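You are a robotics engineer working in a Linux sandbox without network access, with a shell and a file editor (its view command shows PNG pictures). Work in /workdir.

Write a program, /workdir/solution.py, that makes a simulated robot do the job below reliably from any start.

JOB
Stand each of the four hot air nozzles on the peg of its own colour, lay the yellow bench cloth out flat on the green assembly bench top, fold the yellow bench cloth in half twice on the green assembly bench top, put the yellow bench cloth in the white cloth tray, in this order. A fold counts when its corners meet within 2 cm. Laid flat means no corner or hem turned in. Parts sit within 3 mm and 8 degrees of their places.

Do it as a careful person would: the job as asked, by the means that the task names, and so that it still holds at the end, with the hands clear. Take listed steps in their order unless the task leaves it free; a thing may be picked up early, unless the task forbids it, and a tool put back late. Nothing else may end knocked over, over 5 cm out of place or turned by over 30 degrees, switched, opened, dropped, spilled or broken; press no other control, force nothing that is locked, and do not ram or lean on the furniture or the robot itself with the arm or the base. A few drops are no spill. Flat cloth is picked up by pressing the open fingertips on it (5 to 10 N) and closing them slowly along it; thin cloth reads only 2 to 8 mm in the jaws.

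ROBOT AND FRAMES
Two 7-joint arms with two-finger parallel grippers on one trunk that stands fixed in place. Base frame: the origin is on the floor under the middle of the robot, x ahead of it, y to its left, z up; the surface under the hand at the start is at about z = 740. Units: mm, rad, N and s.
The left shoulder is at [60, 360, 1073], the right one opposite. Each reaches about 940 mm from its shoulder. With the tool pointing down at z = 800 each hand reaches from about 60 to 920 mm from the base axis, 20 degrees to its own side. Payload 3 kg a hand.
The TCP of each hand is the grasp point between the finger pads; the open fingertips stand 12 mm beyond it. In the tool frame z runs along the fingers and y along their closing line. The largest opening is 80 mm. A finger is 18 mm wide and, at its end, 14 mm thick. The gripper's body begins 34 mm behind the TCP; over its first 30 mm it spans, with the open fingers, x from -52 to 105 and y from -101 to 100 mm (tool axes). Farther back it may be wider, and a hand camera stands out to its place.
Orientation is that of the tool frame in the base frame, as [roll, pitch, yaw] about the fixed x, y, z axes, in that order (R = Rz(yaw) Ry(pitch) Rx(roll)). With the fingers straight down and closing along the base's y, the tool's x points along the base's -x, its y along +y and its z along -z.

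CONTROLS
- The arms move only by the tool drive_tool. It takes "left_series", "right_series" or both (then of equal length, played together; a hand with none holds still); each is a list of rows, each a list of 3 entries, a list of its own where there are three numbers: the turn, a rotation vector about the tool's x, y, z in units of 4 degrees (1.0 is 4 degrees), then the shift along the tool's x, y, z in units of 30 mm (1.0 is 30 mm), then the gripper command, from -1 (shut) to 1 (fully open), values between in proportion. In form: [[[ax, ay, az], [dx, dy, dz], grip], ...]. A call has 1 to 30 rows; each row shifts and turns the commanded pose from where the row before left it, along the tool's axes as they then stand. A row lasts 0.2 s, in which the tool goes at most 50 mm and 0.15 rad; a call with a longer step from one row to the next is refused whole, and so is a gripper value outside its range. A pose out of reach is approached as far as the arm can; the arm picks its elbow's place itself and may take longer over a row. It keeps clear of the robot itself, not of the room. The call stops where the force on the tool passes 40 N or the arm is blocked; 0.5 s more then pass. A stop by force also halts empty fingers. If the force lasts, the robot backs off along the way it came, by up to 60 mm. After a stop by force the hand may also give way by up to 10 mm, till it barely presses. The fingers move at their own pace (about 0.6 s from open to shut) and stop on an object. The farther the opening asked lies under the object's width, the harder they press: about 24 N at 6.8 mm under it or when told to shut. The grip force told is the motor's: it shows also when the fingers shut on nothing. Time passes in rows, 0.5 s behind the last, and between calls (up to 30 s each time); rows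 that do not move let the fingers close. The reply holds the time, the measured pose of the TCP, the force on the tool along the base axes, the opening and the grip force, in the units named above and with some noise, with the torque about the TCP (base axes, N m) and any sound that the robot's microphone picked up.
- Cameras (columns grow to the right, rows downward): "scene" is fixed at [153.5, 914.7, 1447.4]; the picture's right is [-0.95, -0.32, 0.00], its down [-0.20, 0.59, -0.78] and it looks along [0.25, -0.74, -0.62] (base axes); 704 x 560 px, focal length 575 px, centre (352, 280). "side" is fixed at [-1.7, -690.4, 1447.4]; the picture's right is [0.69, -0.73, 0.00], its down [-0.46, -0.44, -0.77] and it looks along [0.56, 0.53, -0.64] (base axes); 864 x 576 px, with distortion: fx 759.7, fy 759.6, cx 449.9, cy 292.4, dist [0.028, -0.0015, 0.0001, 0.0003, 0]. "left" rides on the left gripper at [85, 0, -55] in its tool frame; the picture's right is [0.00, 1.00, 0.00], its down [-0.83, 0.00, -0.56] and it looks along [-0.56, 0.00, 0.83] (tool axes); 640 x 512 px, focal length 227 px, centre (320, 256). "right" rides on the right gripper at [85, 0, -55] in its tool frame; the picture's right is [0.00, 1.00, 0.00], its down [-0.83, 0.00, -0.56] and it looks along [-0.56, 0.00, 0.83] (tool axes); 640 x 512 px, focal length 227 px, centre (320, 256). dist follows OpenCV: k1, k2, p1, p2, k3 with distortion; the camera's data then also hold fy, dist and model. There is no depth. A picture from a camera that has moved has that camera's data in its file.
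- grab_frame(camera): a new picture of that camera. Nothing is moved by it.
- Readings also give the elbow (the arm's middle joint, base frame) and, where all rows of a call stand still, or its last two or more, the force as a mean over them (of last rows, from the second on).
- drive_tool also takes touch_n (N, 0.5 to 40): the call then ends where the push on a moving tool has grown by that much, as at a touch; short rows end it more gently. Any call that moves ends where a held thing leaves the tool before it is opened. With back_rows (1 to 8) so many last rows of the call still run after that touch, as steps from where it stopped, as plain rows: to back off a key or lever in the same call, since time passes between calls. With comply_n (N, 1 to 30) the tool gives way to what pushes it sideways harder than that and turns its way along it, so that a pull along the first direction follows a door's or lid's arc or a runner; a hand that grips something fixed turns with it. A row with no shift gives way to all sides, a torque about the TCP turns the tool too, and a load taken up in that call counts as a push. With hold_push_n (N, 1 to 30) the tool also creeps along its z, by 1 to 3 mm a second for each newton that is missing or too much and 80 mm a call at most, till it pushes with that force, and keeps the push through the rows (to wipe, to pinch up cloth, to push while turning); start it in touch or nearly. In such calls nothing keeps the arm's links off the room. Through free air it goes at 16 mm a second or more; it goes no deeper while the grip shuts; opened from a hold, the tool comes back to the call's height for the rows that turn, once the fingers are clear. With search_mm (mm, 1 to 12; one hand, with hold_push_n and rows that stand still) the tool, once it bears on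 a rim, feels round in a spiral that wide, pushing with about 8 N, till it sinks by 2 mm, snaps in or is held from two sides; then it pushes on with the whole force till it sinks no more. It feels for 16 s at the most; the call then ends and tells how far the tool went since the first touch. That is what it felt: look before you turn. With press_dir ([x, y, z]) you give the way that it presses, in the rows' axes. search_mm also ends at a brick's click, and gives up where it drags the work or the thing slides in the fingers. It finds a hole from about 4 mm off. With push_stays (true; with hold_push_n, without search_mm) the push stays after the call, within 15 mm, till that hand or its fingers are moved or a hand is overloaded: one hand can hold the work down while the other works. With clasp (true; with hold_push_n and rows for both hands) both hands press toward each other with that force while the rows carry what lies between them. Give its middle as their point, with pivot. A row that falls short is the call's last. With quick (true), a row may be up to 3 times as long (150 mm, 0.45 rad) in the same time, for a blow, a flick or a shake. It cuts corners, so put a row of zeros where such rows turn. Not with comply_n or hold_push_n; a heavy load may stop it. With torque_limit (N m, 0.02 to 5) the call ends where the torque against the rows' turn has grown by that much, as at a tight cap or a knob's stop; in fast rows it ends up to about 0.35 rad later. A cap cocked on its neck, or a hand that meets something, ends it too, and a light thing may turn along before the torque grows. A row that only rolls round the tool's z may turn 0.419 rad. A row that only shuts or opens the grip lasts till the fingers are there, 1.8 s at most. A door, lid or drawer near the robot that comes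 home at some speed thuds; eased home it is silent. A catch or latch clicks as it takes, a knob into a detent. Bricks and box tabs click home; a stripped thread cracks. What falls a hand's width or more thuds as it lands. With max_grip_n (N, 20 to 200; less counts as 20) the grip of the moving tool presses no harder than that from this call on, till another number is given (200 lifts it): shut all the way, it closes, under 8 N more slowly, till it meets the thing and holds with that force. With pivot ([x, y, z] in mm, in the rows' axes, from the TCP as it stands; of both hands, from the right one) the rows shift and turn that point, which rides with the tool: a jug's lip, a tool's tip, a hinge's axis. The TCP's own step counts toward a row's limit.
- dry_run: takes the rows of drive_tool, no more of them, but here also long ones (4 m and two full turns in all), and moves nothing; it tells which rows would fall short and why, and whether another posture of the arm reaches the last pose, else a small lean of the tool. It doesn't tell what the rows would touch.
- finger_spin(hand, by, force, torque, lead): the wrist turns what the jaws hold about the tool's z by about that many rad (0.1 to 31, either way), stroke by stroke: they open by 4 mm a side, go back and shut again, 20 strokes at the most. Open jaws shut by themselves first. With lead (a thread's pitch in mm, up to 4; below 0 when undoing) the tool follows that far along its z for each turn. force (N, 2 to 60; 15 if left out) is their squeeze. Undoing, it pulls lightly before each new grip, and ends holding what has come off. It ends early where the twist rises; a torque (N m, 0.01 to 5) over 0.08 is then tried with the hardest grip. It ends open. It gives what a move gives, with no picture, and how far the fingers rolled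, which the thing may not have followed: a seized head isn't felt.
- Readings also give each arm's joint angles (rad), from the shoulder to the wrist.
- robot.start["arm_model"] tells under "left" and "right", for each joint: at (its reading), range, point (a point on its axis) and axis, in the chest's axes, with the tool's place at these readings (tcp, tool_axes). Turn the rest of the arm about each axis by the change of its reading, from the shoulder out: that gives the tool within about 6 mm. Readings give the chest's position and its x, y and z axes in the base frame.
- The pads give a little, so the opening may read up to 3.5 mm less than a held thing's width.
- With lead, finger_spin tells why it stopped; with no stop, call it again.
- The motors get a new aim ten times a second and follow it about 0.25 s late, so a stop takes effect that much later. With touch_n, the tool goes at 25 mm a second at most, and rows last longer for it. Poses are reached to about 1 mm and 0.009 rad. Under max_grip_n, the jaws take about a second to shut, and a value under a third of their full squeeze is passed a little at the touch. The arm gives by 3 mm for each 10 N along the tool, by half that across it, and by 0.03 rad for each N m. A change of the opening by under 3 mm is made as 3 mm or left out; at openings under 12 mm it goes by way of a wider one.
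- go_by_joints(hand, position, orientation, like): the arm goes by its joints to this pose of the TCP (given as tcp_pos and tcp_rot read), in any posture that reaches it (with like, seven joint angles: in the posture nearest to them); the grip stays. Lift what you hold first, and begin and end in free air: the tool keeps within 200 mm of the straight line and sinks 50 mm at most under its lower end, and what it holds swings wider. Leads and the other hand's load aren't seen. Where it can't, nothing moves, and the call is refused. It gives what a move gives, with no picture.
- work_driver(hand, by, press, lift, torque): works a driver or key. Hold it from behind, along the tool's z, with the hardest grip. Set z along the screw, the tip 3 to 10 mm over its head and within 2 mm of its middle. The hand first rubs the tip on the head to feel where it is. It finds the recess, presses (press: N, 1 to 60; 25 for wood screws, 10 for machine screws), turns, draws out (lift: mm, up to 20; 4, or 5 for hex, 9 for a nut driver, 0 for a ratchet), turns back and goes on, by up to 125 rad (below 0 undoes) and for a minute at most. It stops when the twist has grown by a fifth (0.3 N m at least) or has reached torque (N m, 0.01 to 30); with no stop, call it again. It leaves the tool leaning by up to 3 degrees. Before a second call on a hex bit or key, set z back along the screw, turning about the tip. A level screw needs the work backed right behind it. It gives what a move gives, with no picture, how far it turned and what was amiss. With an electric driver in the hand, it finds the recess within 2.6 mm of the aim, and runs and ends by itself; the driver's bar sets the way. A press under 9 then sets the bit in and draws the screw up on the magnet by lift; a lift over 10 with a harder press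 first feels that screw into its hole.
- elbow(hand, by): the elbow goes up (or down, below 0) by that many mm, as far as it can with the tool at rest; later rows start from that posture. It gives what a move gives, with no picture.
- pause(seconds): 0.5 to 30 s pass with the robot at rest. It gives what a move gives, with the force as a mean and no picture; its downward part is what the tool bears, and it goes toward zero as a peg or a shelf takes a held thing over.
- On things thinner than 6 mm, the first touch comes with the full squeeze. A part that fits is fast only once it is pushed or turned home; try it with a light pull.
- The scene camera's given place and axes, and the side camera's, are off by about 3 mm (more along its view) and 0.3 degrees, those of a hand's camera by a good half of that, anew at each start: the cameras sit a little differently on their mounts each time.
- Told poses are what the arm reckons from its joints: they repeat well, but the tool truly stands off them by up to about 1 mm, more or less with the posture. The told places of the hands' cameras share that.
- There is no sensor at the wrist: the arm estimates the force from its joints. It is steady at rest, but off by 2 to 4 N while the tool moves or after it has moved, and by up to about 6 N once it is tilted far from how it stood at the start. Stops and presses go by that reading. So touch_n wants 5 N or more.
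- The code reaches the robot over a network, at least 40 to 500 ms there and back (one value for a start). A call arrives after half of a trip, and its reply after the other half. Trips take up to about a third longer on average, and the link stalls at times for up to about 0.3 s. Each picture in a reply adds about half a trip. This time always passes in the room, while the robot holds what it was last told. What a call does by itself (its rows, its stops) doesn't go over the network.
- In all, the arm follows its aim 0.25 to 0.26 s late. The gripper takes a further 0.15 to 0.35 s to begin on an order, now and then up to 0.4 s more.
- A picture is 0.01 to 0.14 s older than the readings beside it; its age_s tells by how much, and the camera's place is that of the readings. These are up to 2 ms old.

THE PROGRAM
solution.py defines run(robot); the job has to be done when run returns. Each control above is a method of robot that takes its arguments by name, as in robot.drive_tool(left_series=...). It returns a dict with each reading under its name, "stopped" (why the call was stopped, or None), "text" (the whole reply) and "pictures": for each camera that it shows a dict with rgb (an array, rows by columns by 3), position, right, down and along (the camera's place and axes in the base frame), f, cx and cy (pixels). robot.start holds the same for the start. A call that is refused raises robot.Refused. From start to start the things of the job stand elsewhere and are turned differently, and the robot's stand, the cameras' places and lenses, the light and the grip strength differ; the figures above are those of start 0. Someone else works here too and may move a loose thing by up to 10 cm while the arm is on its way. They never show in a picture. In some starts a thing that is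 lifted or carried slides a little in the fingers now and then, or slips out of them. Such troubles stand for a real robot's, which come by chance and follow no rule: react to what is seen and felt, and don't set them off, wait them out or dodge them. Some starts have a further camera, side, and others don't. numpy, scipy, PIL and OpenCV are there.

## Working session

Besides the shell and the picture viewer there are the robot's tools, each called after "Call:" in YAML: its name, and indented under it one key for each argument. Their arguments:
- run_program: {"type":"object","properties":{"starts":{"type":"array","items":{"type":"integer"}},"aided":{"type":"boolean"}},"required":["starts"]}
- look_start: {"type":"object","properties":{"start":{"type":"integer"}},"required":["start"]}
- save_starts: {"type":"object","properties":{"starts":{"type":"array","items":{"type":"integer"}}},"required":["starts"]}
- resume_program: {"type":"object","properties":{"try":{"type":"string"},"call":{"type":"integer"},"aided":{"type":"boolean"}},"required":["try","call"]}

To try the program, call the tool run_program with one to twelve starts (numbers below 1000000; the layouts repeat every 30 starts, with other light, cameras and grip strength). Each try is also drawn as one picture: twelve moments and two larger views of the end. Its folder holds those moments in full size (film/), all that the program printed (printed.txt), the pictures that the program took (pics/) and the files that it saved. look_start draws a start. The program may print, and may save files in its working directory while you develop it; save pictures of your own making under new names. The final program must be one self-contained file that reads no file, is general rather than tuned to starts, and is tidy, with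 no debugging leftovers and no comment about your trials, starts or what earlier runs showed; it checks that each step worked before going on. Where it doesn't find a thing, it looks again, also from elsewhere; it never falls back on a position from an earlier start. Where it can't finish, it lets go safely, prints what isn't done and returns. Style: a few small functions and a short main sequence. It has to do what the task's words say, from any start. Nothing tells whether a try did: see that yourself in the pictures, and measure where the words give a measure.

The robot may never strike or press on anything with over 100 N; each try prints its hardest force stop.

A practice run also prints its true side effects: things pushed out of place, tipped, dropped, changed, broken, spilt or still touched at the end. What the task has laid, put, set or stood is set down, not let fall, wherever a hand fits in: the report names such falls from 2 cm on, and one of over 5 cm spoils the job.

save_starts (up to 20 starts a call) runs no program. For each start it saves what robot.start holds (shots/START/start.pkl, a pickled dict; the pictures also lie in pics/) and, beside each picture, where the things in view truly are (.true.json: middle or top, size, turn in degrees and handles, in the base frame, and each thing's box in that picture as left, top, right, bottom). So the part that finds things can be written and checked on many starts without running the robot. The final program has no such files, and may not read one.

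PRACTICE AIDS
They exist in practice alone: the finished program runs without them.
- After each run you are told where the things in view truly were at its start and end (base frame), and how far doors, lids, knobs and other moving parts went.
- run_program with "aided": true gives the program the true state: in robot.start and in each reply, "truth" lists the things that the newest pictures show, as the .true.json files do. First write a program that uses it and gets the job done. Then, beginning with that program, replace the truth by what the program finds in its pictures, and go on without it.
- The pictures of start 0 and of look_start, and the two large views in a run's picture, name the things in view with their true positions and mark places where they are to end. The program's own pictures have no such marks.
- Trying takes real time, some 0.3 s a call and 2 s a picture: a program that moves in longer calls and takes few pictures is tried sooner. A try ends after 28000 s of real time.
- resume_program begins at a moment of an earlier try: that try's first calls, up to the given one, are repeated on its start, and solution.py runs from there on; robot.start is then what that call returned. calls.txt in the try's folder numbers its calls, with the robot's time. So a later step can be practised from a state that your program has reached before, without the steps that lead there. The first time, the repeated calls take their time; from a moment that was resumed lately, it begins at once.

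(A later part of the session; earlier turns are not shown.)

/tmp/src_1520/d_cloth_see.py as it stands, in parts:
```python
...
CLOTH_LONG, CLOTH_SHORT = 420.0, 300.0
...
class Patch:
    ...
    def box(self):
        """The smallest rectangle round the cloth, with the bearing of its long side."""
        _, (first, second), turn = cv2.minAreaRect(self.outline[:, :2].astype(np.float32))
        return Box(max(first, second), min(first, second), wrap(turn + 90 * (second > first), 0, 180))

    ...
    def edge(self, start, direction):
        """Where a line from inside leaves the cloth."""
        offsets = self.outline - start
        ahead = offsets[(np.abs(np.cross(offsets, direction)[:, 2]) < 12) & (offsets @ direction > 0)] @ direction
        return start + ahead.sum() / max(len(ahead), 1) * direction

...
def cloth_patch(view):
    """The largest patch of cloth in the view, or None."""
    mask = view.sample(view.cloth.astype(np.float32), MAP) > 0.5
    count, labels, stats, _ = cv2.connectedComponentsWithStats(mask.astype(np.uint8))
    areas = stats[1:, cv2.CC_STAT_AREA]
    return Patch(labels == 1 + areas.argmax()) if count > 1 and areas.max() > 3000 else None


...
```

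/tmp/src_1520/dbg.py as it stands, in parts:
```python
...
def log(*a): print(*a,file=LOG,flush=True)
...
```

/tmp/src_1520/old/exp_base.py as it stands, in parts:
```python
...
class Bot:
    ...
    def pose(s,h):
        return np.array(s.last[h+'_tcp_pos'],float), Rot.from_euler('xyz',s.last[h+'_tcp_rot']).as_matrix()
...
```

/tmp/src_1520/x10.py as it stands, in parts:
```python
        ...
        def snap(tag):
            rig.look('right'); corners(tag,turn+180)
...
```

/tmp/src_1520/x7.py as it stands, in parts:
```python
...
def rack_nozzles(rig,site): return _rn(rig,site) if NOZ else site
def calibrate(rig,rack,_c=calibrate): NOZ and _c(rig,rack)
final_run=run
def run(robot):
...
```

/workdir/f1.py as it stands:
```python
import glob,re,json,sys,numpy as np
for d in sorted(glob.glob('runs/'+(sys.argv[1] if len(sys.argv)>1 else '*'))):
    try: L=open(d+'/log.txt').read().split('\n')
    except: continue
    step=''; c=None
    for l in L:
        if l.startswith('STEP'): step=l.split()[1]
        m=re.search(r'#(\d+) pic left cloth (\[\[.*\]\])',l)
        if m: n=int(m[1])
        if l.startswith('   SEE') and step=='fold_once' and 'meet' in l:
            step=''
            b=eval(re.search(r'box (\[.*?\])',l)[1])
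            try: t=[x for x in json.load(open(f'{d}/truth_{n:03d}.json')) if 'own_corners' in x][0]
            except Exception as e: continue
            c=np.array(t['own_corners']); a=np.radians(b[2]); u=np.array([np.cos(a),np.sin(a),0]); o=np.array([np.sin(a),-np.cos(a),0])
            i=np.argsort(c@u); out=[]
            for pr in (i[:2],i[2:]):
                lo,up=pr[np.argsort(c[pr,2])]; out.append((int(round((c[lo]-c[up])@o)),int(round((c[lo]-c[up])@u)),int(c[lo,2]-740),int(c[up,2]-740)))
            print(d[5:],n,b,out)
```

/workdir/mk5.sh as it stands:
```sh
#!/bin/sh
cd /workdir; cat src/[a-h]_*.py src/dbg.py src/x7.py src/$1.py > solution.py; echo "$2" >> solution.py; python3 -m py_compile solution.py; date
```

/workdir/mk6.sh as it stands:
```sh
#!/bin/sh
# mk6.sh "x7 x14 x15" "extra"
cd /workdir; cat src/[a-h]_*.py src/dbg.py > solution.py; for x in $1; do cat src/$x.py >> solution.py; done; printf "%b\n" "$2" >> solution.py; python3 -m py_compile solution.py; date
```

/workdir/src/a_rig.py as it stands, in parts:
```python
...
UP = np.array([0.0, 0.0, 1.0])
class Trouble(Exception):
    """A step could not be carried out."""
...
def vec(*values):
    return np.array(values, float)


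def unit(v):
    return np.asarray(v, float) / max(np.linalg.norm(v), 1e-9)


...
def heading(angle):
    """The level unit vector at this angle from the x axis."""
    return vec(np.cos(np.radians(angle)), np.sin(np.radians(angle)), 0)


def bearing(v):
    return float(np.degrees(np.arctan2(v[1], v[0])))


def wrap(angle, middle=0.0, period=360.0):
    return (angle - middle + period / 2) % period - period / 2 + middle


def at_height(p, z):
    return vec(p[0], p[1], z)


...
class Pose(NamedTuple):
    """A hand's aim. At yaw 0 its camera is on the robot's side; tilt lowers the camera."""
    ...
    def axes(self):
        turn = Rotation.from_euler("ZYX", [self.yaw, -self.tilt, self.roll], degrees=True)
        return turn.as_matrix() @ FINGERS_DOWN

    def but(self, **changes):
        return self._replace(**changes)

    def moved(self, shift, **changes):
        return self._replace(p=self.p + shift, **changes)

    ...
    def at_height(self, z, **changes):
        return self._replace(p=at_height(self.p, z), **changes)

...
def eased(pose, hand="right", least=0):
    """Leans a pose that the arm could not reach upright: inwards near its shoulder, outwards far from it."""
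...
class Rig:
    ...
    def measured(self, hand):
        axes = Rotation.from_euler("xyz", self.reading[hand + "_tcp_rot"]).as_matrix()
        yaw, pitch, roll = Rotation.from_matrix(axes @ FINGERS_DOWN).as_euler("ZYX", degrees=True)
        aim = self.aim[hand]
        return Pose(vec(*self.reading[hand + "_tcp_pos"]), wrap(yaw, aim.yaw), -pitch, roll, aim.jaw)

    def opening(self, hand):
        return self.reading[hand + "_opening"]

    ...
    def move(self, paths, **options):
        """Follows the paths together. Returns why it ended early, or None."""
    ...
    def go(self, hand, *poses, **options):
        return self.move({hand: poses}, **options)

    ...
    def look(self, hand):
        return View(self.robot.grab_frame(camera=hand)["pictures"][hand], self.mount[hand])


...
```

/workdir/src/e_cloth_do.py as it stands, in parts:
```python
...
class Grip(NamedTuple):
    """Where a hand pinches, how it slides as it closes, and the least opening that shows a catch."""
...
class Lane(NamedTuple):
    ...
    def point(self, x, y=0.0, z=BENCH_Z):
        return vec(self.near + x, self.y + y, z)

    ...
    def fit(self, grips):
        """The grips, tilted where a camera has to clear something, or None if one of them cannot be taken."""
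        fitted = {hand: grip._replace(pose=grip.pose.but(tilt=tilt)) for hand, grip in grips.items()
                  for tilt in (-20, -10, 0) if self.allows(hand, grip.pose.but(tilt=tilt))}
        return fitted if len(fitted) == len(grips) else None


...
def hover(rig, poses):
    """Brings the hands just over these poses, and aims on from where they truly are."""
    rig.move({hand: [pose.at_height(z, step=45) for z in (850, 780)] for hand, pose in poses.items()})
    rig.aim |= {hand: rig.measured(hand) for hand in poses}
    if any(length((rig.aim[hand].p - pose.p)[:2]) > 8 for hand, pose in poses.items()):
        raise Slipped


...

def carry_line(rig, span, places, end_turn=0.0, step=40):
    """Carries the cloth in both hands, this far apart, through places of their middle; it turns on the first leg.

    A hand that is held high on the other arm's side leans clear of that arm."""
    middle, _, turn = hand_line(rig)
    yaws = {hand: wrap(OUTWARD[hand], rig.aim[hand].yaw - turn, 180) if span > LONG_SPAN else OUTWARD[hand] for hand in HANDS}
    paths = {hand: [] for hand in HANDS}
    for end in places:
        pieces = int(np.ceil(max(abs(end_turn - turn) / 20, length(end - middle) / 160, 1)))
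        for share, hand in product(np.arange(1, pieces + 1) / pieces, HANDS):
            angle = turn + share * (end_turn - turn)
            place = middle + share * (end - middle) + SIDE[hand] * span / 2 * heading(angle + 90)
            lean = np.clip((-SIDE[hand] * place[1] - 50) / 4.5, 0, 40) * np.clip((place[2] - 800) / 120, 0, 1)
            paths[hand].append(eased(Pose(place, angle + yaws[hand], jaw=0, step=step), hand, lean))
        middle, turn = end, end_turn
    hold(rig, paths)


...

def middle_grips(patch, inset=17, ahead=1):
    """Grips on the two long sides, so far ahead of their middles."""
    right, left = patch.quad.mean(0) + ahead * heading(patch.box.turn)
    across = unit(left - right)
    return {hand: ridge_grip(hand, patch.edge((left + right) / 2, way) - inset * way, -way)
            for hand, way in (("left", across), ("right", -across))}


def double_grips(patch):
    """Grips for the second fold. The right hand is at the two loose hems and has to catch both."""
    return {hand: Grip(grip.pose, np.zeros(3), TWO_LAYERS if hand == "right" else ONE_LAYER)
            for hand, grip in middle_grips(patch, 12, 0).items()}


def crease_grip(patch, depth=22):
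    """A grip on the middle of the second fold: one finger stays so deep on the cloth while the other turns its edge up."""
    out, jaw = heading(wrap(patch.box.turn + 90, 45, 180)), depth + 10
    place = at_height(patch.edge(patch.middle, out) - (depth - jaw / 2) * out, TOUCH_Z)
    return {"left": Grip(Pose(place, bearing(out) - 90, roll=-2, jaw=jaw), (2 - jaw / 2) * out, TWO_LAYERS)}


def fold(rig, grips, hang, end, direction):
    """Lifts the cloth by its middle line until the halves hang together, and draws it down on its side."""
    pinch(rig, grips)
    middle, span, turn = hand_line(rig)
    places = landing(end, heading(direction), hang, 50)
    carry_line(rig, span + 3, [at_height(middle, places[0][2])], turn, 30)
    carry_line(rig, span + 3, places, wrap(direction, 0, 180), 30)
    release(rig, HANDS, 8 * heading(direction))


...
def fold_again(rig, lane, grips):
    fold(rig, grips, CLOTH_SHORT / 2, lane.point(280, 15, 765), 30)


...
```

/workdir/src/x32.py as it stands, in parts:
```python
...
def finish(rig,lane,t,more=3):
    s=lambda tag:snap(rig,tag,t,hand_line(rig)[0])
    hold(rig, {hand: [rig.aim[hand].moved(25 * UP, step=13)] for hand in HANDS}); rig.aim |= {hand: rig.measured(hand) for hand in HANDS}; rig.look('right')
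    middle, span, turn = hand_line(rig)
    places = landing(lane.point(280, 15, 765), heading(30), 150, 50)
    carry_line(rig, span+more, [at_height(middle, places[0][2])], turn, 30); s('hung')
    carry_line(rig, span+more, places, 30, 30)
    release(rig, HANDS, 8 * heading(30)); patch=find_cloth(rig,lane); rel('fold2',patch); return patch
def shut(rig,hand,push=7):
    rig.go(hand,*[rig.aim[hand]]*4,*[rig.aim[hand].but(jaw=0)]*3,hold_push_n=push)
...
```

View /workdir/view/a.png

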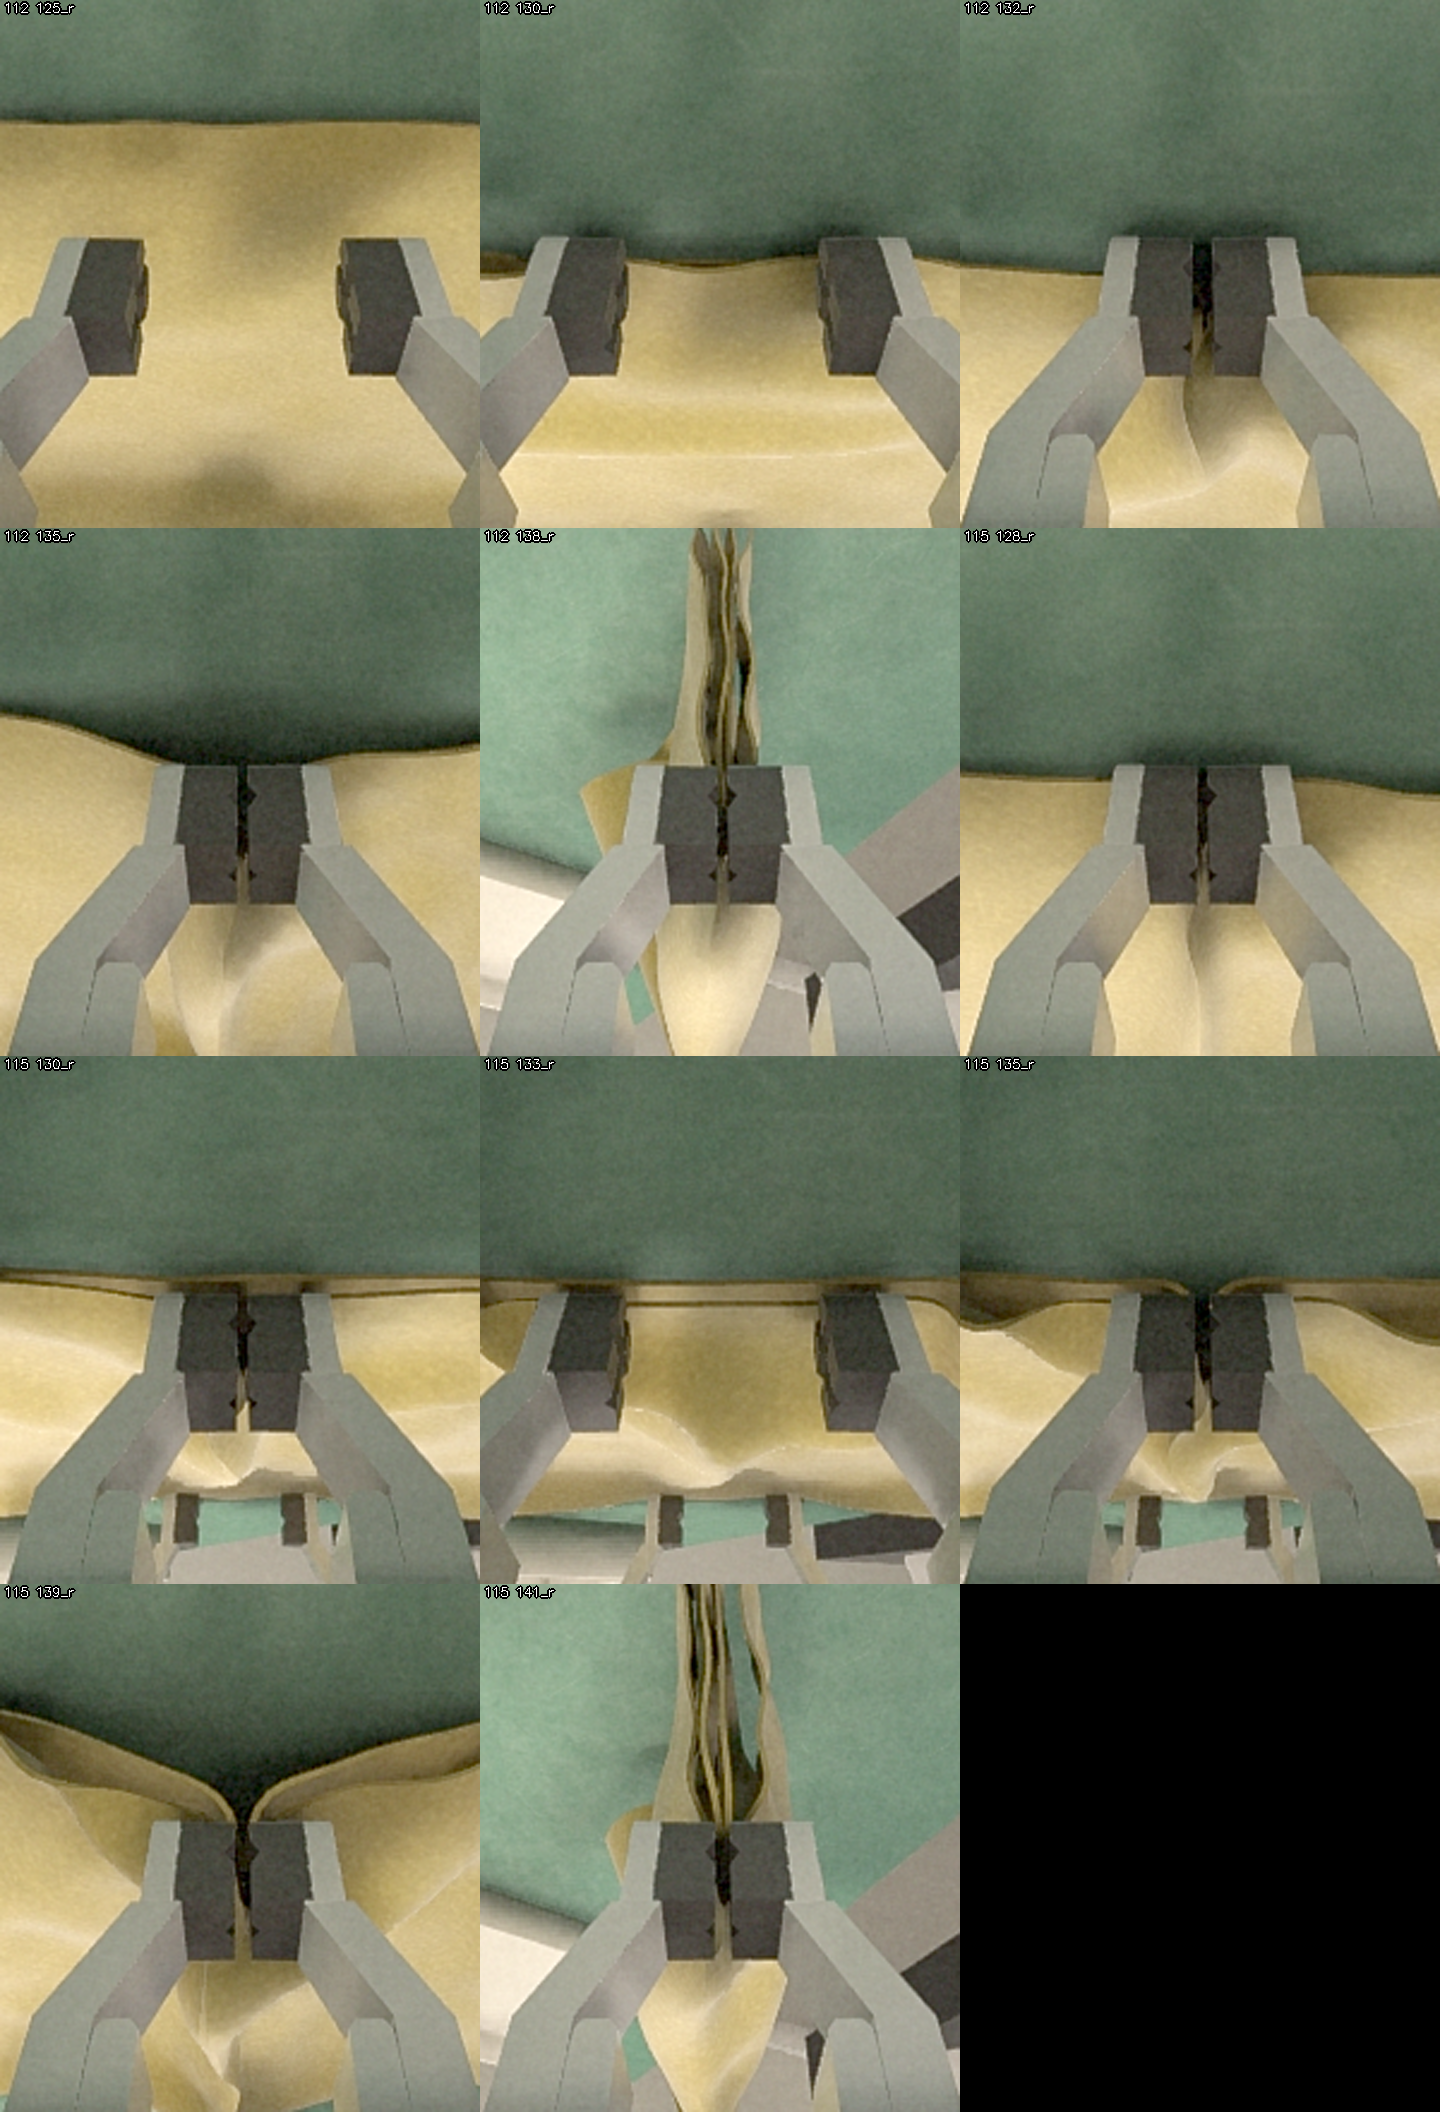

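```bash
cd /workdir && cat > src/x36.py <<'E'
def slidefold(rig,lane,patch,inset=12,jaws=(36,33,30,26,20,0,0),v=-6,push=10,more=3,jaw=36):
    l=middle_grips(patch,12,0)['left']; e=middle_grips(patch,0,0)['right'].pose; way=unit(l.pose.p-e.p); t=bearing(way)-90; m=(l.pose.p+e.p)/2
    s=lambda tag:snap(rig,tag,t,m); r=e.moved(inset*way,jaw=jaw)
    hover(rig,{'left':l.pose,'right':r}); rig.go('right',r.at_height(760,step=8),touch_n=12)
    p=rig.aim['right']; n=len(jaws)-1
    rig.go('right',*[p]*4,*[p.moved(v*min(i+1,n)*way,jaw=j) for i,j in enumerate(jaws)],p.moved(v*n*way,jaw=0),hold_push_n=push); s('got')
    if rig.opening('right')<2.8: print('single?')
    d=(rig.aim['right'].p-p.p)@way
    rig.go('left',l.pose.moved(d*way).at_height(780)); rig.aim['left']=rig.measured('left'); rig.go('left',l.pose.moved(d*way).at_height(760,step=8)); shut(rig,'left')
    return finish(rig,lane,t,more)
E
rm -rf lock/*; ./mk6.sh "x7 x21 x32 x36" "V=[(slidefold,dict())]"
```

```text
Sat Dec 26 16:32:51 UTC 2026
```

Call:
resume_program:
  try: "088_start3"
  call: 94
  aided: true

```text
start 3: the program ran to its end; ended at 260 s after 16 calls; force stops 0; side effects: none; picture: runs/119_start3/film.png
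truly, at the start (base frame, mm): fine nozzle middle [532.0, -395.0, 769.0], turned 90.0 degrees; small nozzle middle [430.0, -433.0, 751.0], turned 159.0 degrees; medium nozzle middle [526.0, -256.0, 769.0], turned -178.0 degrees; wide nozzle middle [398.0, -306.0, 752.0], turned 128.0 degrees; yellow bench cloth middle [518.0, 77.0, 763.0], its own corners [[576.0, 89.0, 741.0], [587.0, 11.0, 757.0], [440.0, 18.0, 742.0], [519.0, 198.0, 741.0]], 16% lying open; green assembly bench top top [700.0, 60.0, 740.0], turned -90.0 degrees; white cloth tray top [596.0, 397.0, 744.0], turned 88.0 degrees; nozzle rack middle [585.0, -300.0, 760.0], turned -90.0 degrees; nozzle panel middle [535.0, -300.0, 744.0], turned -90.0 degrees; cloth tray middle [596.0, 397.0, 755.0], turned -92.0 degrees
truly, at the end (base frame, mm): fine nozzle middle [532.0, -395.0, 769.0], turned 90.0 degrees; small nozzle middle [430.0, -433.0, 751.0], turned 159.0 degrees; medium nozzle middle [526.0, -256.0, 769.0], turned -178.0 degrees; wide nozzle middle [398.0, -306.0, 752.0], turned 128.0 degrees; yellow bench cloth middle [565.0, 52.0, 750.0], its own corners [[532.0, -26.0, 750.0], [525.0, 72.0, 741.0], [597.0, -95.0, 741.0], [592.0, -90.0, 748.0]], 32% lying open; green assembly bench top top [700.0, 60.0, 740.0], turned -90.0 degrees; white cloth tray top [596.0, 397.0, 744.0], turned 88.0 degrees; nozzle panel middle [535.0, -300.0, 744.0], turned -90.0 degrees; nozzle rack middle [585.0, -300.0, 760.0], turned -90.0 degrees
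slidefold {}
got [[-139,-124,1],[137,-132,2],[130,-145,8],[-123,-139,2]] 35.6 2.7
single?
hung [[-24,-36,1],[70,25,5],[-5,-103,44],[-13,-104,47]] 1.9 2.4
fold2 [271. 190. -59.] [[-21,23,10],[24,110,1],[-1,-70,1],[-3,-63,8]] meet [10, 88, 95, 99, 175, 182]
```

```bash
cd /workdir && cat src/c_noz_do.py | head -120; grep -n "calibrate" -A22 src/b_noz_see.py | head -60
```

```text
# ---------------------------------------------------------------- putting the nozzles on their pegs

CARRY_Z = 845.0
GRIP_HEIGHT = 15.0


def obstacles(site, nozzles):
    """Balls (x, y, z, radius) that stand for the rack, the panel's edge and the nozzles."""
    balls = [(*site.rack.point(x, y, RACK_Z - 7), 7) for x in (-23, 15) for y in range(-81, 82, 9)]
    balls += [(*site.panel.point(x, y, PANEL_Z - 4), 4) for x in (-145, 37) for y in range(-96, 97, 8)]
    balls += [(*site.panel.point(x, y, PANEL_Z - 4), 4) for x in range(-145, 38, 8) for y in (-96, 96)]
    balls += [(*nozzle.point(height), radius) for nozzle in nozzles for height, radius in ((8, 15), (24, 9), (37, 7))]
    return vec(*balls)


def clearance(pose, balls):
    """The least gap between the hand (fingertips, fingers, body, block, camera) and the balls."""
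    half = pose.jaw / 2
    low = vec([-10, half, -10], [-12, half, -36], [-22, 0, -130], [-53, 0, -90], [70, 0, -90])
    high = vec([10, half + 15, 12], [12, half + 27, -10], [22, 101, -34], [-22, 20, -45], [115, 18, -46])
    local = (balls[:, :3] - pose.p) @ pose.axes
    local[:, 1] = abs(local[:, 1])
    outside = np.maximum(np.maximum(low[:, None] - local, local - high[:, None]), 0)
    return float((np.linalg.norm(outside, axis=-1) - balls[:, 3]).min())


def best_grasp(nozzle, site, balls):
    """The grasp with the most room, on the collar unless a lying nozzle is too crowded there."""
    floor = float(site.floor(nozzle.point(8)))
    if nozzle.standing:
        place = at_height(nozzle.base, max(nozzle.base[2] - 2, floor) + GRIP_HEIGHT)
        choices = [Pose(place, yaw, jaw=40) for yaw in range(0, 180, 10)]
        return max(choices, key=lambda pose: min(clearance(pose, balls), 12) - abs(pose.yaw - 90) / 100)
    yaws = [yaw for yaw in bearing(nozzle.axis) + vec(-180, 0, 180, 360) if -80 < yaw < 180]
    tube_jaw = max(2 * TUBE_RADIUS[nozzle.colour] + 10, 16)
    by_collar = [Pose(at_height(nozzle.point(GRIP_HEIGHT), floor + 18), yaw, jaw=jaw) for yaw in yaws for jaw in (40, 34)]
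    by_tube = [Pose(at_height(nozzle.point(39), floor + 14.5), yaw, jaw=tube_jaw) for yaw in yaws]
    grasp = max(by_collar, key=lambda pose: min(clearance(pose, balls), 2))
    fallback = max(by_tube, key=lambda pose: clearance(pose, balls))
    return fallback if clearance(grasp, balls) < min(-3, clearance(fallback, balls)) else grasp


def look_closely(rig, nozzle, yaw, site):
    """The nozzle as seen from nearby, from two sides; None if it is no longer there."""
    views = []
    for turn in (yaw + 80 if yaw < 110 else yaw - 80, yaw):
        rig.go("right", eased(Pose(at_height(nozzle.point(15), CARRY_Z), turn)))
        views.append(rig.look("right"))
    seen, _ = fit_nozzle(views, nozzle.colour, nozzle.point(8), site)
    skin, frame = nozzle_skin(seen.colour), Rotation.align_vectors(seen.axis, UP)[0].as_matrix()
    there = nozzle_match(views[-1:], seen.colour, skin, seen.base[None], frame[None])[0] > 40
    peg_only = length(seen.point(8) - site.rack.peg(seen.colour)) < 24 and is_bare(views, site.rack, seen.colour)
    return seen if there and not peg_only else None


def shut(rig, hand):
    """Shuts the fingers where they are and returns the width that they hold."""
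    closed = rig.aim[hand].but(jaw=0)
    rig.go(hand, closed, closed)
    return rig.opening(hand)


def carry(rig, *poses, **options):
    """Moves the right hand with what it holds, and tells if that has shifted in the fingers or left them."""
    width = rig.opening("right")
    rig.go("right", *(pose.but(jaw=0) for pose in poses), **options)
    if abs(rig.opening("right") - width) > 2:
        raise Slipped


def pick(rig, grasp):
    """Takes a nozzle and lifts it."""
    above = eased(grasp.at_height(CARRY_Z))
    rig.go("right", above, above.towards(grasp, 0.5).but(step=25))
    rig.go("right", grasp.but(step=5), touch_n=8)
    least = 22 if grasp.jaw > 30 else 2
    if rig.measured("right").p[2] > grasp.p[2] + 3 or not least < shut(rig, "right") < 29:
        let_go(rig, grasp.jaw)
        raise Slipped
    carry(rig, above.towards(grasp, 0.7).but(step=10), above.but(step=25))


def let_go(rig, jaw=40):
    """Opens the right hand and takes it up out of the way."""
    pose = rig.aim["right"].but(jaw=jaw)
    rig.go("right", pose, pose, pose.backed(25, step=12), eased(Pose(at_height(pose.p, CARRY_Z + 20), pose.yaw, jaw=jaw)))


def free_place(site, balls):
    """A place on the bench beyond the panel with room to lean the hand both ways."""
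    places = [Pose(site.panel.point(150, y, BENCH_Z + 18), 90, jaw=0) for y in (10, -30, 60, 110)]
    return max(places, key=lambda pose: min(20, *(clearance(pose.but(tilt=tilt), balls) for tilt in (-50, 0, 35))))


def lower_until_touch(rig, pose, start=20):
    """Comes down on to the pose from above; returns how far above it the held thing touched."""
    carry(rig, pose.moved(start * UP, step=25))
    carry(rig, pose.but(step=4), touch_n=7)
    return rig.measured("right").p[2] - pose.p[2]


def put_aside(rig, place):
    """Sets whatever the right hand still holds down at the free place."""
    if 2 < rig.opening("right") < 30 and rig.aim["right"].jaw == 0:
        rig.go("right", eased(rig.aim["right"].at_height(CARRY_Z + 25, step=20)), place.at_height(CARRY_Z + 25))
        rig.go("right", place.at_height(BENCH_Z + 60))
        rig.go("right", place.at_height(BENCH_Z + 14, step=5), touch_n=7)
    let_go(rig)


def stand_up(rig, nozzle, grasp, site, place):
    """Lays the held nozzle down, takes it again leaning over its tip, and turns it on to its collar."""
    tip_ahead = nozzle.axis @ heading(grasp.yaw) > 0
    over_tip, over_collar = (-50, 35) if tip_ahead else (33, -52)
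    shift = (nozzle.point(GRIP_HEIGHT) - grasp.p) @ heading(grasp.yaw) * heading(place.yaw)
    carry(rig, place.at_height(CARRY_Z))
    lower_until_touch(rig, place.at_height(BENCH_Z + grasp.p[2] - site.floor(nozzle.point(8))))
    loose = place.moved(shift, jaw=38)
185:def calibrate(rig, rack):
186-    """Finds the true seat of the right hand's camera from views all round the rack's dots."""
187-    sights = []
188-    for yaw in (-60, 30, 120):
189-        rig.go("right", Pose(rack.point(-DOT_TO_PEG, 0, 880) - 25 * heading(yaw), yaw))
190-        view = rig.look("right")
191-        if row := dot_row(view):
192-            sights.append((view.picture, row))
193-
194-    def misfit(values):
195-        seen = [dot_misfit(Rack(*values[6:]), View(picture, values[:6]), row) / 0.3 for picture, row in sights]
196-        return np.concatenate([*seen, values[:3] / 1.5, values[3:6] / 0.15])
197-
198-    fit = least_squares(misfit, [0] * 6 + list(rack), loss="soft_l1")
199-    if np.abs(fit.fun).max() < 10:
200-        rig.mount["right"] = fit.x[:6]
201-
202-
203-def find_site(rig):
204-    """Searches the bench before the right shoulder for the rack."""
205-    rack, _ = find_rack(rig, SHOULDER["right"] + vec(480, 30, 0))
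206:    calibrate(rig, rack)
207-    return Site(rack, rack)
208-
209-
210-def survey(rig, site):
211-    """The site and its nozzles as they are now. Adds views from other sides while a nozzle is missing."""
212-    rack, view = find_rack(rig, site.rack.point(0, 0))
213-    site, views = site._replace(rack=rack), [view]
214-    for x, y, z, yaw in ((-90, -70, 930, 90), (-20, 0, 940, 180), (80, -40, 960, 120), (-130, 0, 960, 0),
215-                         (-60, 60, 980, -70), (0, -60, 1060, 60)):
216-        rig.travel("right", Pose(site.panel.point(x, y, z), yaw, 3))
217-        views.append(rig.look("right"))
218-        if len(views) > 2:
219-            nozzles = [find_nozzle(views[-3:], colour, site) for colour in TUBE_RADIUS]
220-            if all(nozzles):
221-                break
222-    return site, [nozzle for nozzle in nozzles if nozzle]
```

```bash
cd /workdir && cp -r src /tmp/src_1650 && python3 - <<'E'
import re
f='src/e_cloth_do.py'; s=open(f).read()
def rep(a,b):
    global s
    assert s.count(a)==1,a; s=s.replace(a,b)
rep('''grip._replace(pose=grip.pose.but(tilt=tilt)) for hand, grip in grips.items()
                  for tilt in (-20, -10, 0) if''','''grip._replace(pose=grip.pose.but(tilt=tilt)) for hand, grip in grips.items()
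                  for tilt in grip.pose.tilt - vec(20, 10, 0) if''')
rep('''def carry_line(rig, span, places, end_turn=0.0, step=40):''','''def carry_line(rig, span, places, end_turn=0.0, step=40, right_tilt=0.0):''')
rep('''            paths[hand].append(eased(Pose(place, angle + yaws[hand], jaw=0, step=step), hand, lean))''','''            paths[hand].append(eased(Pose(place, angle + yaws[hand], right_tilt * (hand == "right"), jaw=0, step=step), hand, lean))''')
rep('def middle_grips(patch, inset=17, ahead=1):','def middle_grips(patch, inset=17, ahead=7.5):')
a=s.index('def double_grips'); b=s.index('def crease_grip')
s=s[:a]+'''def double_grips(patch):
    """Grips for the second fold. The right hand, at the two loose hems, leans so as to press on the lower one alone."""
    return {hand: Grip(grip.pose.but(tilt=20 * (hand == "right")), np.zeros(3)) for hand, grip in middle_grips(patch, 12, 0).items()}


def on_lower_hem(rig, grip, bite=3):
    """The right hand's grip, placed from close by so that its fingertips' edges come down just inside the outline."""
    patch, inward = cloth_patch(rig.look("right")), heading(grip.pose.yaw)
    if not patch:
        raise Slipped
    place = patch.edge(grip.pose.p + 15 * inward, -inward) + bite * inward
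    return grip._replace(pose=grip.pose.but(p=place - grip.pose.axes @ (9, 0, 12)))


'''+s[b:]
rep('''    carry_line(rig, span + 3, [at_height(middle, places[0][2])], turn, 30)
    carry_line(rig, span + 3, places, wrap(direction, 0, 180), 30)''','''    tilt = max(grips["right"].pose.tilt, 0)
    carry_line(rig, span + 3, [at_height(middle, places[0][2])], turn, 30, tilt)
    carry_line(rig, span + 3, places, wrap(direction, 0, 180), 30, tilt)''')
rep('''    fold(rig, grips, CLOTH_SHORT / 2, lane.point(280, 15, 765), 30)''','''    rig.move({hand: [grip.pose.at_height(850, tilt=0)] for hand, grip in grips.items()})
    fold(rig, grips | {"right": on_lower_hem(rig, grips["right"])}, CLOTH_SHORT / 2, lane.point(280, 15, 765), 30)''')
open(f,'w').write(s)
f='src/x7.py'; s=open(f).read()
rep('def calibrate(rig,rack,_c=calibrate): NOZ and _c(rig,rack)\n','')
open(f,'w').write(s)
E
cat > src/x37.py <<'E'
STAGE=[0]
def corners(tag,t,m,rig):
    c=np.array(SPY.truth['yellow bench cloth']['own_corners'])
    log('   NOTE',tag+str(((c-at_height(m,740))@vec(heading(t),heading(t+90),UP).T).round().astype(int).tolist()))
def on_lower_hem(rig,grip,_f=on_lower_hem):
    g=_f(rig,grip); STAGE[0]=2; log('   NOTE',f"corr{(g.pose.p-grip.pose.p)@heading(g.pose.yaw):.1f} tilt{g.pose.tilt}")
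    STAGE[1:]=[g.pose.yaw-90,g.pose.p+g.pose.axes@(9,0,12)]
    if AIDED: corners('at',*STAGE[1:],rig)
    return g
def nip(rig,hand,grip,_f=nip):
    if STAGE[0]==2 and hand=='right': rig.look('right')
    _f(rig,hand,grip)
    if STAGE[0]==2 and hand=='right':
        rig.look('right'); p=rig.measured('right'); log('   NOTE',f"off{(p.p+p.axes@(9,0,12)-STAGE[2])@heading(p.yaw):.1f} z{p.p[2]}")
        if AIDED: corners('got',*STAGE[1:],rig)
def release(rig,hands,*a,_f=release,**k):
    if STAGE[0]==2: rig.look('right')
    _f(rig,hands,*a,**k); STAGE[0]=0
def find_cloth(rig,lane,_f=find_cloth):
    p=_f(rig,lane)
    if AIDED and p.share<0.3 and p.share>0.23: corners('c',wrap(p.box.turn+90,45,180),np.mean(SPY.truth['yellow bench cloth']['own_corners'],0),rig)
    return p
AIDED=True; FOLDS=[0]
def lay_flat(rig,lane,patch,_f=lay_flat):
    if FOLDS[0]>=MAXF: raise Trouble('enough')
    return _f(rig,lane,patch)
def fold_again(rig,lane,grips,_f=fold_again):
    FOLDS[0]+=1; _f(rig,lane,grips)
MAXF=1
E
./mk6.sh "x7 x14" "CAP=800"; timeout 500 python3 mock2.py x7 x14 2>&1 | tail -5;  ./mk6.sh "x7 x14 x37" "CAP=420; NOZ=False"
```

```text
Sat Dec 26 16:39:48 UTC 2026
372 78 180 2 {'l': ([405.0, 212.0], -90, [765.0, 212.0], -90), 'r': ([405.0, -56.0], 90, [765.0, -56.0], 90)} {'l': 765, 'r': 813} 20 102
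372 78 90 2 {'l': ([778.0, 197.0], 0, [783.0, -38.0], 0), 'r': ([390.0, 197.0], 0, [395.0, -38.0], 0)} {'l': 827, 'r': 792} 20 106
372 78 -90 2 {'l': ([390.0, -41.0], 0, [395.0, 194.0], 0), 'r': ([778.0, -41.0], 0, [783.0, 194.0], 0)} {'l': 733, 'r': 913} 19 100
g {'l': 803, 'r': 617}; g {'l': 569, 'r': 749}; g {'l': 663}; {'left': -90, 'right': 90}
the cloth could not be laid flat
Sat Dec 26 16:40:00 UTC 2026
```

Call:
run_program:
  starts: [3,7,20,22]
  aided: true

```text
start 3: the program ran to its end; ended at 514 s after 199 calls; force stops 1, the hardest at 40 N; side effects: none; picture: runs/120_start3/film.png
truly, at the start (base frame, mm): fine nozzle middle [532.0, -395.0, 769.0], turned 90.0 degrees; small nozzle middle [430.0, -433.0, 751.0], turned 159.0 degrees; medium nozzle middle [526.0, -256.0, 769.0], turned -178.0 degrees; wide nozzle middle [398.0, -306.0, 752.0], turned 128.0 degrees; yellow bench cloth middle [518.0, 77.0, 763.0], its own corners [[576.0, 89.0, 741.0], [587.0, 11.0, 757.0], [440.0, 18.0, 742.0], [519.0, 198.0, 741.0]], 16% lying open; green assembly bench top top [700.0, 60.0, 740.0], turned -90.0 degrees; white cloth tray top [596.0, 397.0, 744.0], turned 88.0 degrees; nozzle rack middle [585.0, -300.0, 760.0], turned -90.0 degrees; nozzle panel middle [535.0, -300.0, 744.0], turned -90.0 degrees; cloth tray middle [596.0, 397.0, 755.0], turned -92.0 degrees
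truly, at the end (base frame, mm): fine nozzle middle [532.0, -395.0, 769.0], turned 90.0 degrees; small nozzle middle [430.0, -433.0, 751.0], turned 159.0 degrees; medium nozzle middle [526.0, -256.0, 769.0], turned -178.0 degrees; wide nozzle middle [398.0, -306.0, 752.0], turned 128.0 degrees; yellow bench cloth middle [575.0, 49.0, 746.0], its own corners [[446.0, -22.0, 780.0], [425.0, 175.0, 764.0], [808.0, 137.0, 743.0], [711.0, 31.0, 745.0]], 68% lying open; green assembly bench top top [700.0, 60.0, 740.0], turned -90.0 degrees; white cloth tray top [596.0, 397.0, 744.0], turned 88.0 degrees; nozzle panel middle [535.0, -300.0, 744.0], turned -90.0 degrees; nozzle rack middle [585.0, -300.0, 760.0], turned -90.0 degrees; cloth tray middle [596.0, 397.0, 755.0], turned -92.0 degrees
Not done: folding the cloth and putting it in the tray (cap).

start 7: the program ran to its end; ended at 443 s after 159 calls; force stops 0; side effects: none; picture: runs/120_start7/film.png
truly, at the start (base frame, mm): fine nozzle middle [457.0, -255.0, 769.0], turned -128.0 degrees; small nozzle middle [526.0, -254.0, 769.0], turned -95.0 degrees; medium nozzle middle [504.0, -446.0, 751.0], turned 4.0 degrees; wide nozzle middle [442.0, -345.0, 769.0], turned -140.0 degrees; yellow bench cloth middle [563.0, 67.0, 762.0], its own corners [[652.0, 115.0, 741.0], [665.0, 33.0, 750.0], [519.0, -14.0, 741.0], [513.0, 191.0, 742.0]], 21% lying open; green assembly bench top top [700.0, 60.0, 740.0], turned -90.0 degrees; white cloth tray top [599.0, 389.0, 744.0], turned 78.0 degrees; nozzle rack middle [585.0, -300.0, 760.0], turned -90.0 degrees; nozzle panel middle [535.0, -300.0, 744.0], turned -90.0 degrees; cloth tray middle [599.0, 389.0, 755.0], turned -102.0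 degrees
truly, at the end (base frame, mm): fine nozzle middle [457.0, -255.0, 769.0], turned -128.0 degrees; small nozzle middle [526.0, -254.0, 769.0], turned -95.0 degrees; medium nozzle middle [504.0, -446.0, 751.0], turned 4.0 degrees; wide nozzle middle [442.0, -345.0, 769.0], turned -140.0 degrees; yellow bench cloth middle [482.0, 20.0, 746.0], its own corners [[592.0, -47.0, 754.0], [452.0, -205.0, 753.0], [657.0, 113.0, 741.0], [412.0, 249.0, 741.0]], 55% lying open; green assembly bench top top [700.0, 60.0, 740.0], turned -90.0 degrees; white cloth tray top [599.0, 389.0, 744.0], turned 78.0 degrees; nozzle panel middle [535.0, -300.0, 744.0], turned -90.0 degrees; nozzle rack middle [585.0, -300.0, 760.0], turned -90.0 degrees; cloth tray middle [599.0, 389.0, 755.0], turned -102.0 degrees
Not done: folding the cloth and putting it in the tray (cap).

start 20: the program ran to its end; ended at 454 s after 173 calls; force stops 0; side effects: none; picture: runs/120_start20/film.png
truly, at the start (base frame, mm): fine nozzle middle [448.0, -238.0, 769.0], turned -4.0 degrees; small nozzle middle [531.0, -234.0, 769.0], turned -81.0 degrees; medium nozzle middle [493.0, -369.0, 769.0], turned -90.0 degrees; wide nozzle middle [475.0, -317.0, 769.0], turned -32.0 degrees; yellow bench cloth middle [526.0, 84.0, 765.0], its own corners [[595.0, 126.0, 741.0], [606.0, 48.0, 748.0], [467.0, 32.0, 757.0], [581.0, 192.0, 741.0]], 17% lying open; green assembly bench top top [700.0, 60.0, 740.0], turned -90.0 degrees; white cloth tray top [556.0, 372.0, 744.0], turned 106.0 degrees; nozzle rack middle [585.0, -300.0, 760.0], turned -90.0 degrees; nozzle panel middle [535.0, -300.0, 744.0], turned -90.0 degrees; cloth tray middle [556.0, 372.0, 755.0],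 turned -74.0 degrees
truly, at the end (base frame, mm): fine nozzle middle [448.0, -238.0, 769.0], turned -4.0 degrees; small nozzle middle [531.0, -234.0, 769.0], turned -81.0 degrees; medium nozzle middle [493.0, -369.0, 769.0], turned -90.0 degrees; wide nozzle middle [475.0, -317.0, 769.0], turned -32.0 degrees; yellow bench cloth middle [600.0, 21.0, 742.0], its own corners [[396.0, -121.0, 745.0], [395.0, 122.0, 760.0], [805.0, 118.0, 744.0], [792.0, -101.0, 752.0]], 89% lying open; green assembly bench top top [700.0, 60.0, 740.0], turned -90.0 degrees; white cloth tray top [556.0, 372.0, 744.0], turned 106.0 degrees; nozzle panel middle [535.0, -300.0, 744.0], turned -90.0 degrees; nozzle rack middle [585.0, -300.0, 760.0], turned -90.0 degrees; cloth tray middle [556.0, 372.0, 755.0], turned -74.0 degrees
Not done: folding the cloth and putting it in the tray (cap).

start 22: the program ran to its end; ended at 432 s after 156 calls; force stops 0; side effects: none; picture: runs/120_start22/film.png
truly, at the start (base frame, mm): fine nozzle middle [348.0, -468.0, 769.0], turned 41.0 degrees; small nozzle middle [350.0, -329.0, 769.0], turned 89.0 degrees; medium nozzle middle [415.0, -548.0, 751.0], turned 57.0 degrees; wide nozzle middle [357.0, -404.0, 769.0], turned -88.0 degrees; yellow bench cloth middle [523.0, -31.0, 765.0], its own corners [[579.0, 5.0, 742.0], [605.0, -72.0, 751.0], [465.0, -65.0, 761.0], [568.0, 78.0, 741.0]], 16% lying open; green assembly bench top top [600.0, -40.0, 740.0], turned -90.0 degrees; white cloth tray top [527.0, 290.0, 744.0], turned 83.0 degrees; nozzle rack middle [485.0, -400.0, 760.0], turned -90.0 degrees; nozzle panel middle [435.0, -400.0, 744.0], turned -90.0 degrees; cloth tray middle [527.0, 290.0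, 755.0], turned -97.0 degrees
truly, at the end (base frame, mm): fine nozzle middle [348.0, -468.0, 769.0], turned 41.0 degrees; small nozzle middle [350.0, -329.0, 769.0], turned 89.0 degrees; medium nozzle middle [415.0, -548.0, 751.0], turned 57.0 degrees; wide nozzle middle [357.0, -404.0, 769.0], turned -88.0 degrees; yellow bench cloth middle [531.0, -67.0, 742.0], its own corners [[440.0, -227.0, 741.0], [700.0, -89.0, 741.0], [708.0, -69.0, 746.0], [461.0, -223.0, 747.0]], 52% lying open; green assembly bench top top [600.0, -40.0, 740.0], turned -90.0 degrees; white cloth tray top [527.0, 290.0, 744.0], turned 83.0 degrees; nozzle rack middle [485.0, -400.0, 760.0], turned -90.0 degrees; nozzle panel middle [435.0, -400.0, 744.0], turned -90.0 degrees; cloth tray middle [527.0, 290.0, 755.0], turned -97.0 degrees
Not done: folding the cloth and putting it in the tray (cap).
```

```bash
cd /workdir; python3 cs.py '120*' | cut -c1-420; python3 f1.py '120*'
```

```text
== 120_start20
 put_cloth_away lane (371.0,20.0,Tray(555.2,372.1,16.4))
#14 [173,160,-76] mid [526,97] A21276 0.17 diagonal r3.8 r l35.4******* SLIP#33[nip<nip<nip<pinch<pinch<take_tip<take_tip<take_diagonal<lay_flat]
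#41 [171,134,-53] mid [548,38] A16017 0.12 diagonal l3.8 l r3.5* r205 larm l4.1 l317 r5.9 r295 l2.4 l299 short_hem l35.4******* SLIP#107[nip<nip<nip<pinch<pinch<take_short_hem<lay_flat]
#113 [411,283,71] mid [502,26] A77126 0.61 diagonal r1.9 r l2.7 l378 short_hem l2.4 spread:180
#145 [420,297,-0.6] mid [587,14] A121298 blunt 10/5/4/16 flaw 24/23/24/21 L [398,398] W [280,289] []  meet [274,279,396,397,468,499] 0.96 s:26 s:18 s:26 s:18
#158 [423,302,0.5] mid [591,18] A123870 blunt 3/5/4/14 flaw 20/6/22/15 L [404,398] W [295,293] []  meet [279,292,399,404,486,499] 0.98 r2.7 l2.7 spread:90
#171 [423,272,0.8] mid [598,9] A111600 blunt 5/0/13/4 flaw 51/35/2/20 0.89 withdraw
   [1238] #173 t=453.7 driv
== 120_start22
 put_cloth_away lane (350,-62.9,Tray(525.1,291.2,-7.6))
#14 [173,157,-66] mid [523,-14] A20533 0.16 diagonal l2.6 l r2.6 r363 short_hem r2.1 spread:180
#45 [348,302,14] mid [533,-36] A88553 0.71 s:26
#53 [377,300,13] mid [522,-43] A92898 0.75 r1.8 l6.6* spread:-180
#66 [376,298,0.9] mid [572,-65] A109519 blunt -2/3/2/5 flaw 10/8/57/48 0.9 s:26 s:26
#76 [420,296,0.8] mid [549,-65] A122476 blunt 12/2/1/5 flaw 10/19/10/17 L [408,408] W [280,290] []  meet [280,294,412,413,499,507] 0.99 s:18
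#84 [421,298,0.9] mid [549,-65] A122909 blunt 8/0/2/5 flaw 9/12/9/12 L [412,408] W [286,291] [0]  meet [287,294,413,415,505,507] 0.99 r2.2 l2.6 spread:-90
#96 [425,267,-3] mid [576,-65] A108847 blunt 0/7/2/1 flaw 55/41/12/15 0.87 s:26 s:26 s:26
#107 [418,300,-7] mid [578,-90] A122331 blunt 4/8/3/1 flaw 6/12/11/18 L [401,412] W [288,292] []  meet [289,297,402,414,501,503] 0.99 s:18
#111 [419,299,-7] mid [578,-90] A122492 blunt 5/5/3/1 flaw 6/11/8/19 L [401,414] W [289,292] []  meet [293,297,402,414,501,505] 0.99 smooth
#116 [421,299,-10] mid [609,-104] A122107 blunt 3/5/1/4 flaw 8/14/11/10 L [408,411] W [285,290] [0]  meet [289,294,410,412,500,508] 0.99 r2.2** l2.2 spread:0
#130 [391,298,-0.5] mid [555,-62] A113968 blunt 3/5/-1/0 flaw 8/10/37/36 0.94 s:26 s:26
#138 [420,299,-0.3] mid [570,-61] A122818 blunt 3/5/1/5 flaw 14/8/12/4 L [412,410] W [291,284] []  meet [287,292,414,417,505,507] 1.0 smooth
#143 [420,298,0.2] mid [600,-62] A122794 blunt 2/5/-1/5 flaw 7/12/12/5 L [413,410] W [287,290] [0] FLAT meet [291,293,415,415,507,508] 1.0 fold_once r3.8 l1.4
#154 [313,212,29] mid [527,-67] A63318 L [307,295] W [193,190] []  meet [22,22,274,291,294,311] 0.52 withdraw
   [ 861] #156 t=431.5 driv
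== 120_start3
 put_cloth_away lane (371.0,48.0,Tray(594.7,396.1,-1.8))
#14 [211,151,81] mid [513,77] A20062 0.16 diagonal l3.2 l r2.7 r283 l3.5 l325 r2.7 r314 short_hem l1.9 spread:180
#69 [410,297,0.5] mid [588,54] A109599 blunt -23/6/1/2 flaw 8/54/28/52 0.88 s:26 s:26
#78 [423,295,-2] mid [585,54] A110890 blunt -28/6/1/2 flaw 7/98/25/7 0.89 r2.4 l1.6 spread:90 F#86
#90 [421,270,-0.1] mid [602,40] A106728 blunt 17/8/5/3 flaw 39/78/18/31 0.86 s:26 s:26 s:26
#99 [417,301,0.2] mid [598,58] A121204 blunt 16/-1/5/5 flaw 9/26/17/30 L [394,400] W [287,291] []  meet [273,297,399,402,478,504] 0.97 s:18
#106 [418,300,0.0] mid [598,58] A121665 blunt 14/-1/5/5 flaw 8/22/16/26 L [397,401] W [287,292] []  meet [276,297,402,402,482,504] 0.98 r2.4 l2.2 spread:-180
#119 [390,299,1] mid [592,53] A113282 blunt 2/9/12/1 flaw 19/11/50/46 0.91 s:26 s:26
#128 [420,298,1] mid [576,53] A122629 blunt 1/4/12/1 flaw 18/14/7/17 L [407,414] W [284,285] []  meet [278,285,402,413,481,509] 0.99 s:18
#134 [421,297,1] mid [577,52] A122756 blunt 2/3/6/1 flaw 11/14/8/10 L [411,414] W [283,288] []  meet [284,285,409,413,490,509] 0.99 smooth
#139 [419,301,3] mid [608,58] A122118 blunt 1/4/6/-2 flaw 8/11/7/11 L [412,413] W [286,289] [0] FLAT meet [286,287,409,414,491,511] 0.99 fold_once r2.4 l2.2
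#151 [312,212,30] mid [552,42] A63609 L [307,294] W [203,188] []  meet [20,29,273,287,296,310] 0.52 diagonal l2.4 l r1.9 r248 l3.0 l410 short_hem l1.9** spread:180
#197 [416,243,-1] mid [584,64] A86987 0.68 withdraw
   [1221] #199 t=513.7 driv
== 120_start7
 put_cloth_away lane (372.0,32.8,Tray(598.6,388.1,-11.5))
#14 [217,182,-83] mid [554,76] A26293 0.21 diagonal l1.7 l r2.3 r360 short_hem l2.6 spread:180
#46 [392,303,-10] mid [573,7] A111018 blunt 1/1/4/6 flaw 8/13/36/75 0.87 s:26 s:26
#55 [420,301,-11] mid [554,10] A120408 blunt 10/3/4/6 flaw 6/31/9/41 0.96 s:26 s:26 s:26 s:18 s:26
#70 [421,301,-10] mid [552,10] A122241 blunt 12/3/3/6 flaw 7/21/10/38 L [379,409] W [295,292] []  meet [290,292,404,409,498,501] 0.98 r7.0*** l2.6 spread:-90
#85 [425,274,-3] mid [599,51] A112312 blunt -5/1/-1/2 flaw 28/30/7/13 0.89 s:26 s:26 s:26
#95 [425,302,-4] mid [598,37] A124800 blunt 3/1/1/2 flaw 6/4/7/6 L [413,419] W [292,297] [0] FLAT meet [283,296,408,417,497,510] 0.99 fold_once r2.6** l1.7
#108 [304,228,29] mid [556,24] A67348 L [297,296] W [221,213] []  meet [29,30,294,296,296,300] 0.54 diagonal l2.6 l r2.6 r270 l2.6 l387 short_hem l35.7******* SLIP#151[nip<nip<nip<pinch<pinch<take_short_hem<lay_flat]
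#157 [482,261,-86] mid [492,35] A71911 0.55 withdraw
   [ 988] #159 t=442.5 driv
120_start22 154 [313.2, 212.0, 29.8] [(-7, -20, 1, 7), (13, -17, 1, 6)]
120_start3 151 [312.0, 212.2, 30.1] [(6, -23, 1, 18), (13, -14, 2, 8)]
120_start7 108 [304.9, 228.8, 29.8] [(29, -3, 1, 7), (30, -2, 3, 5)]
```

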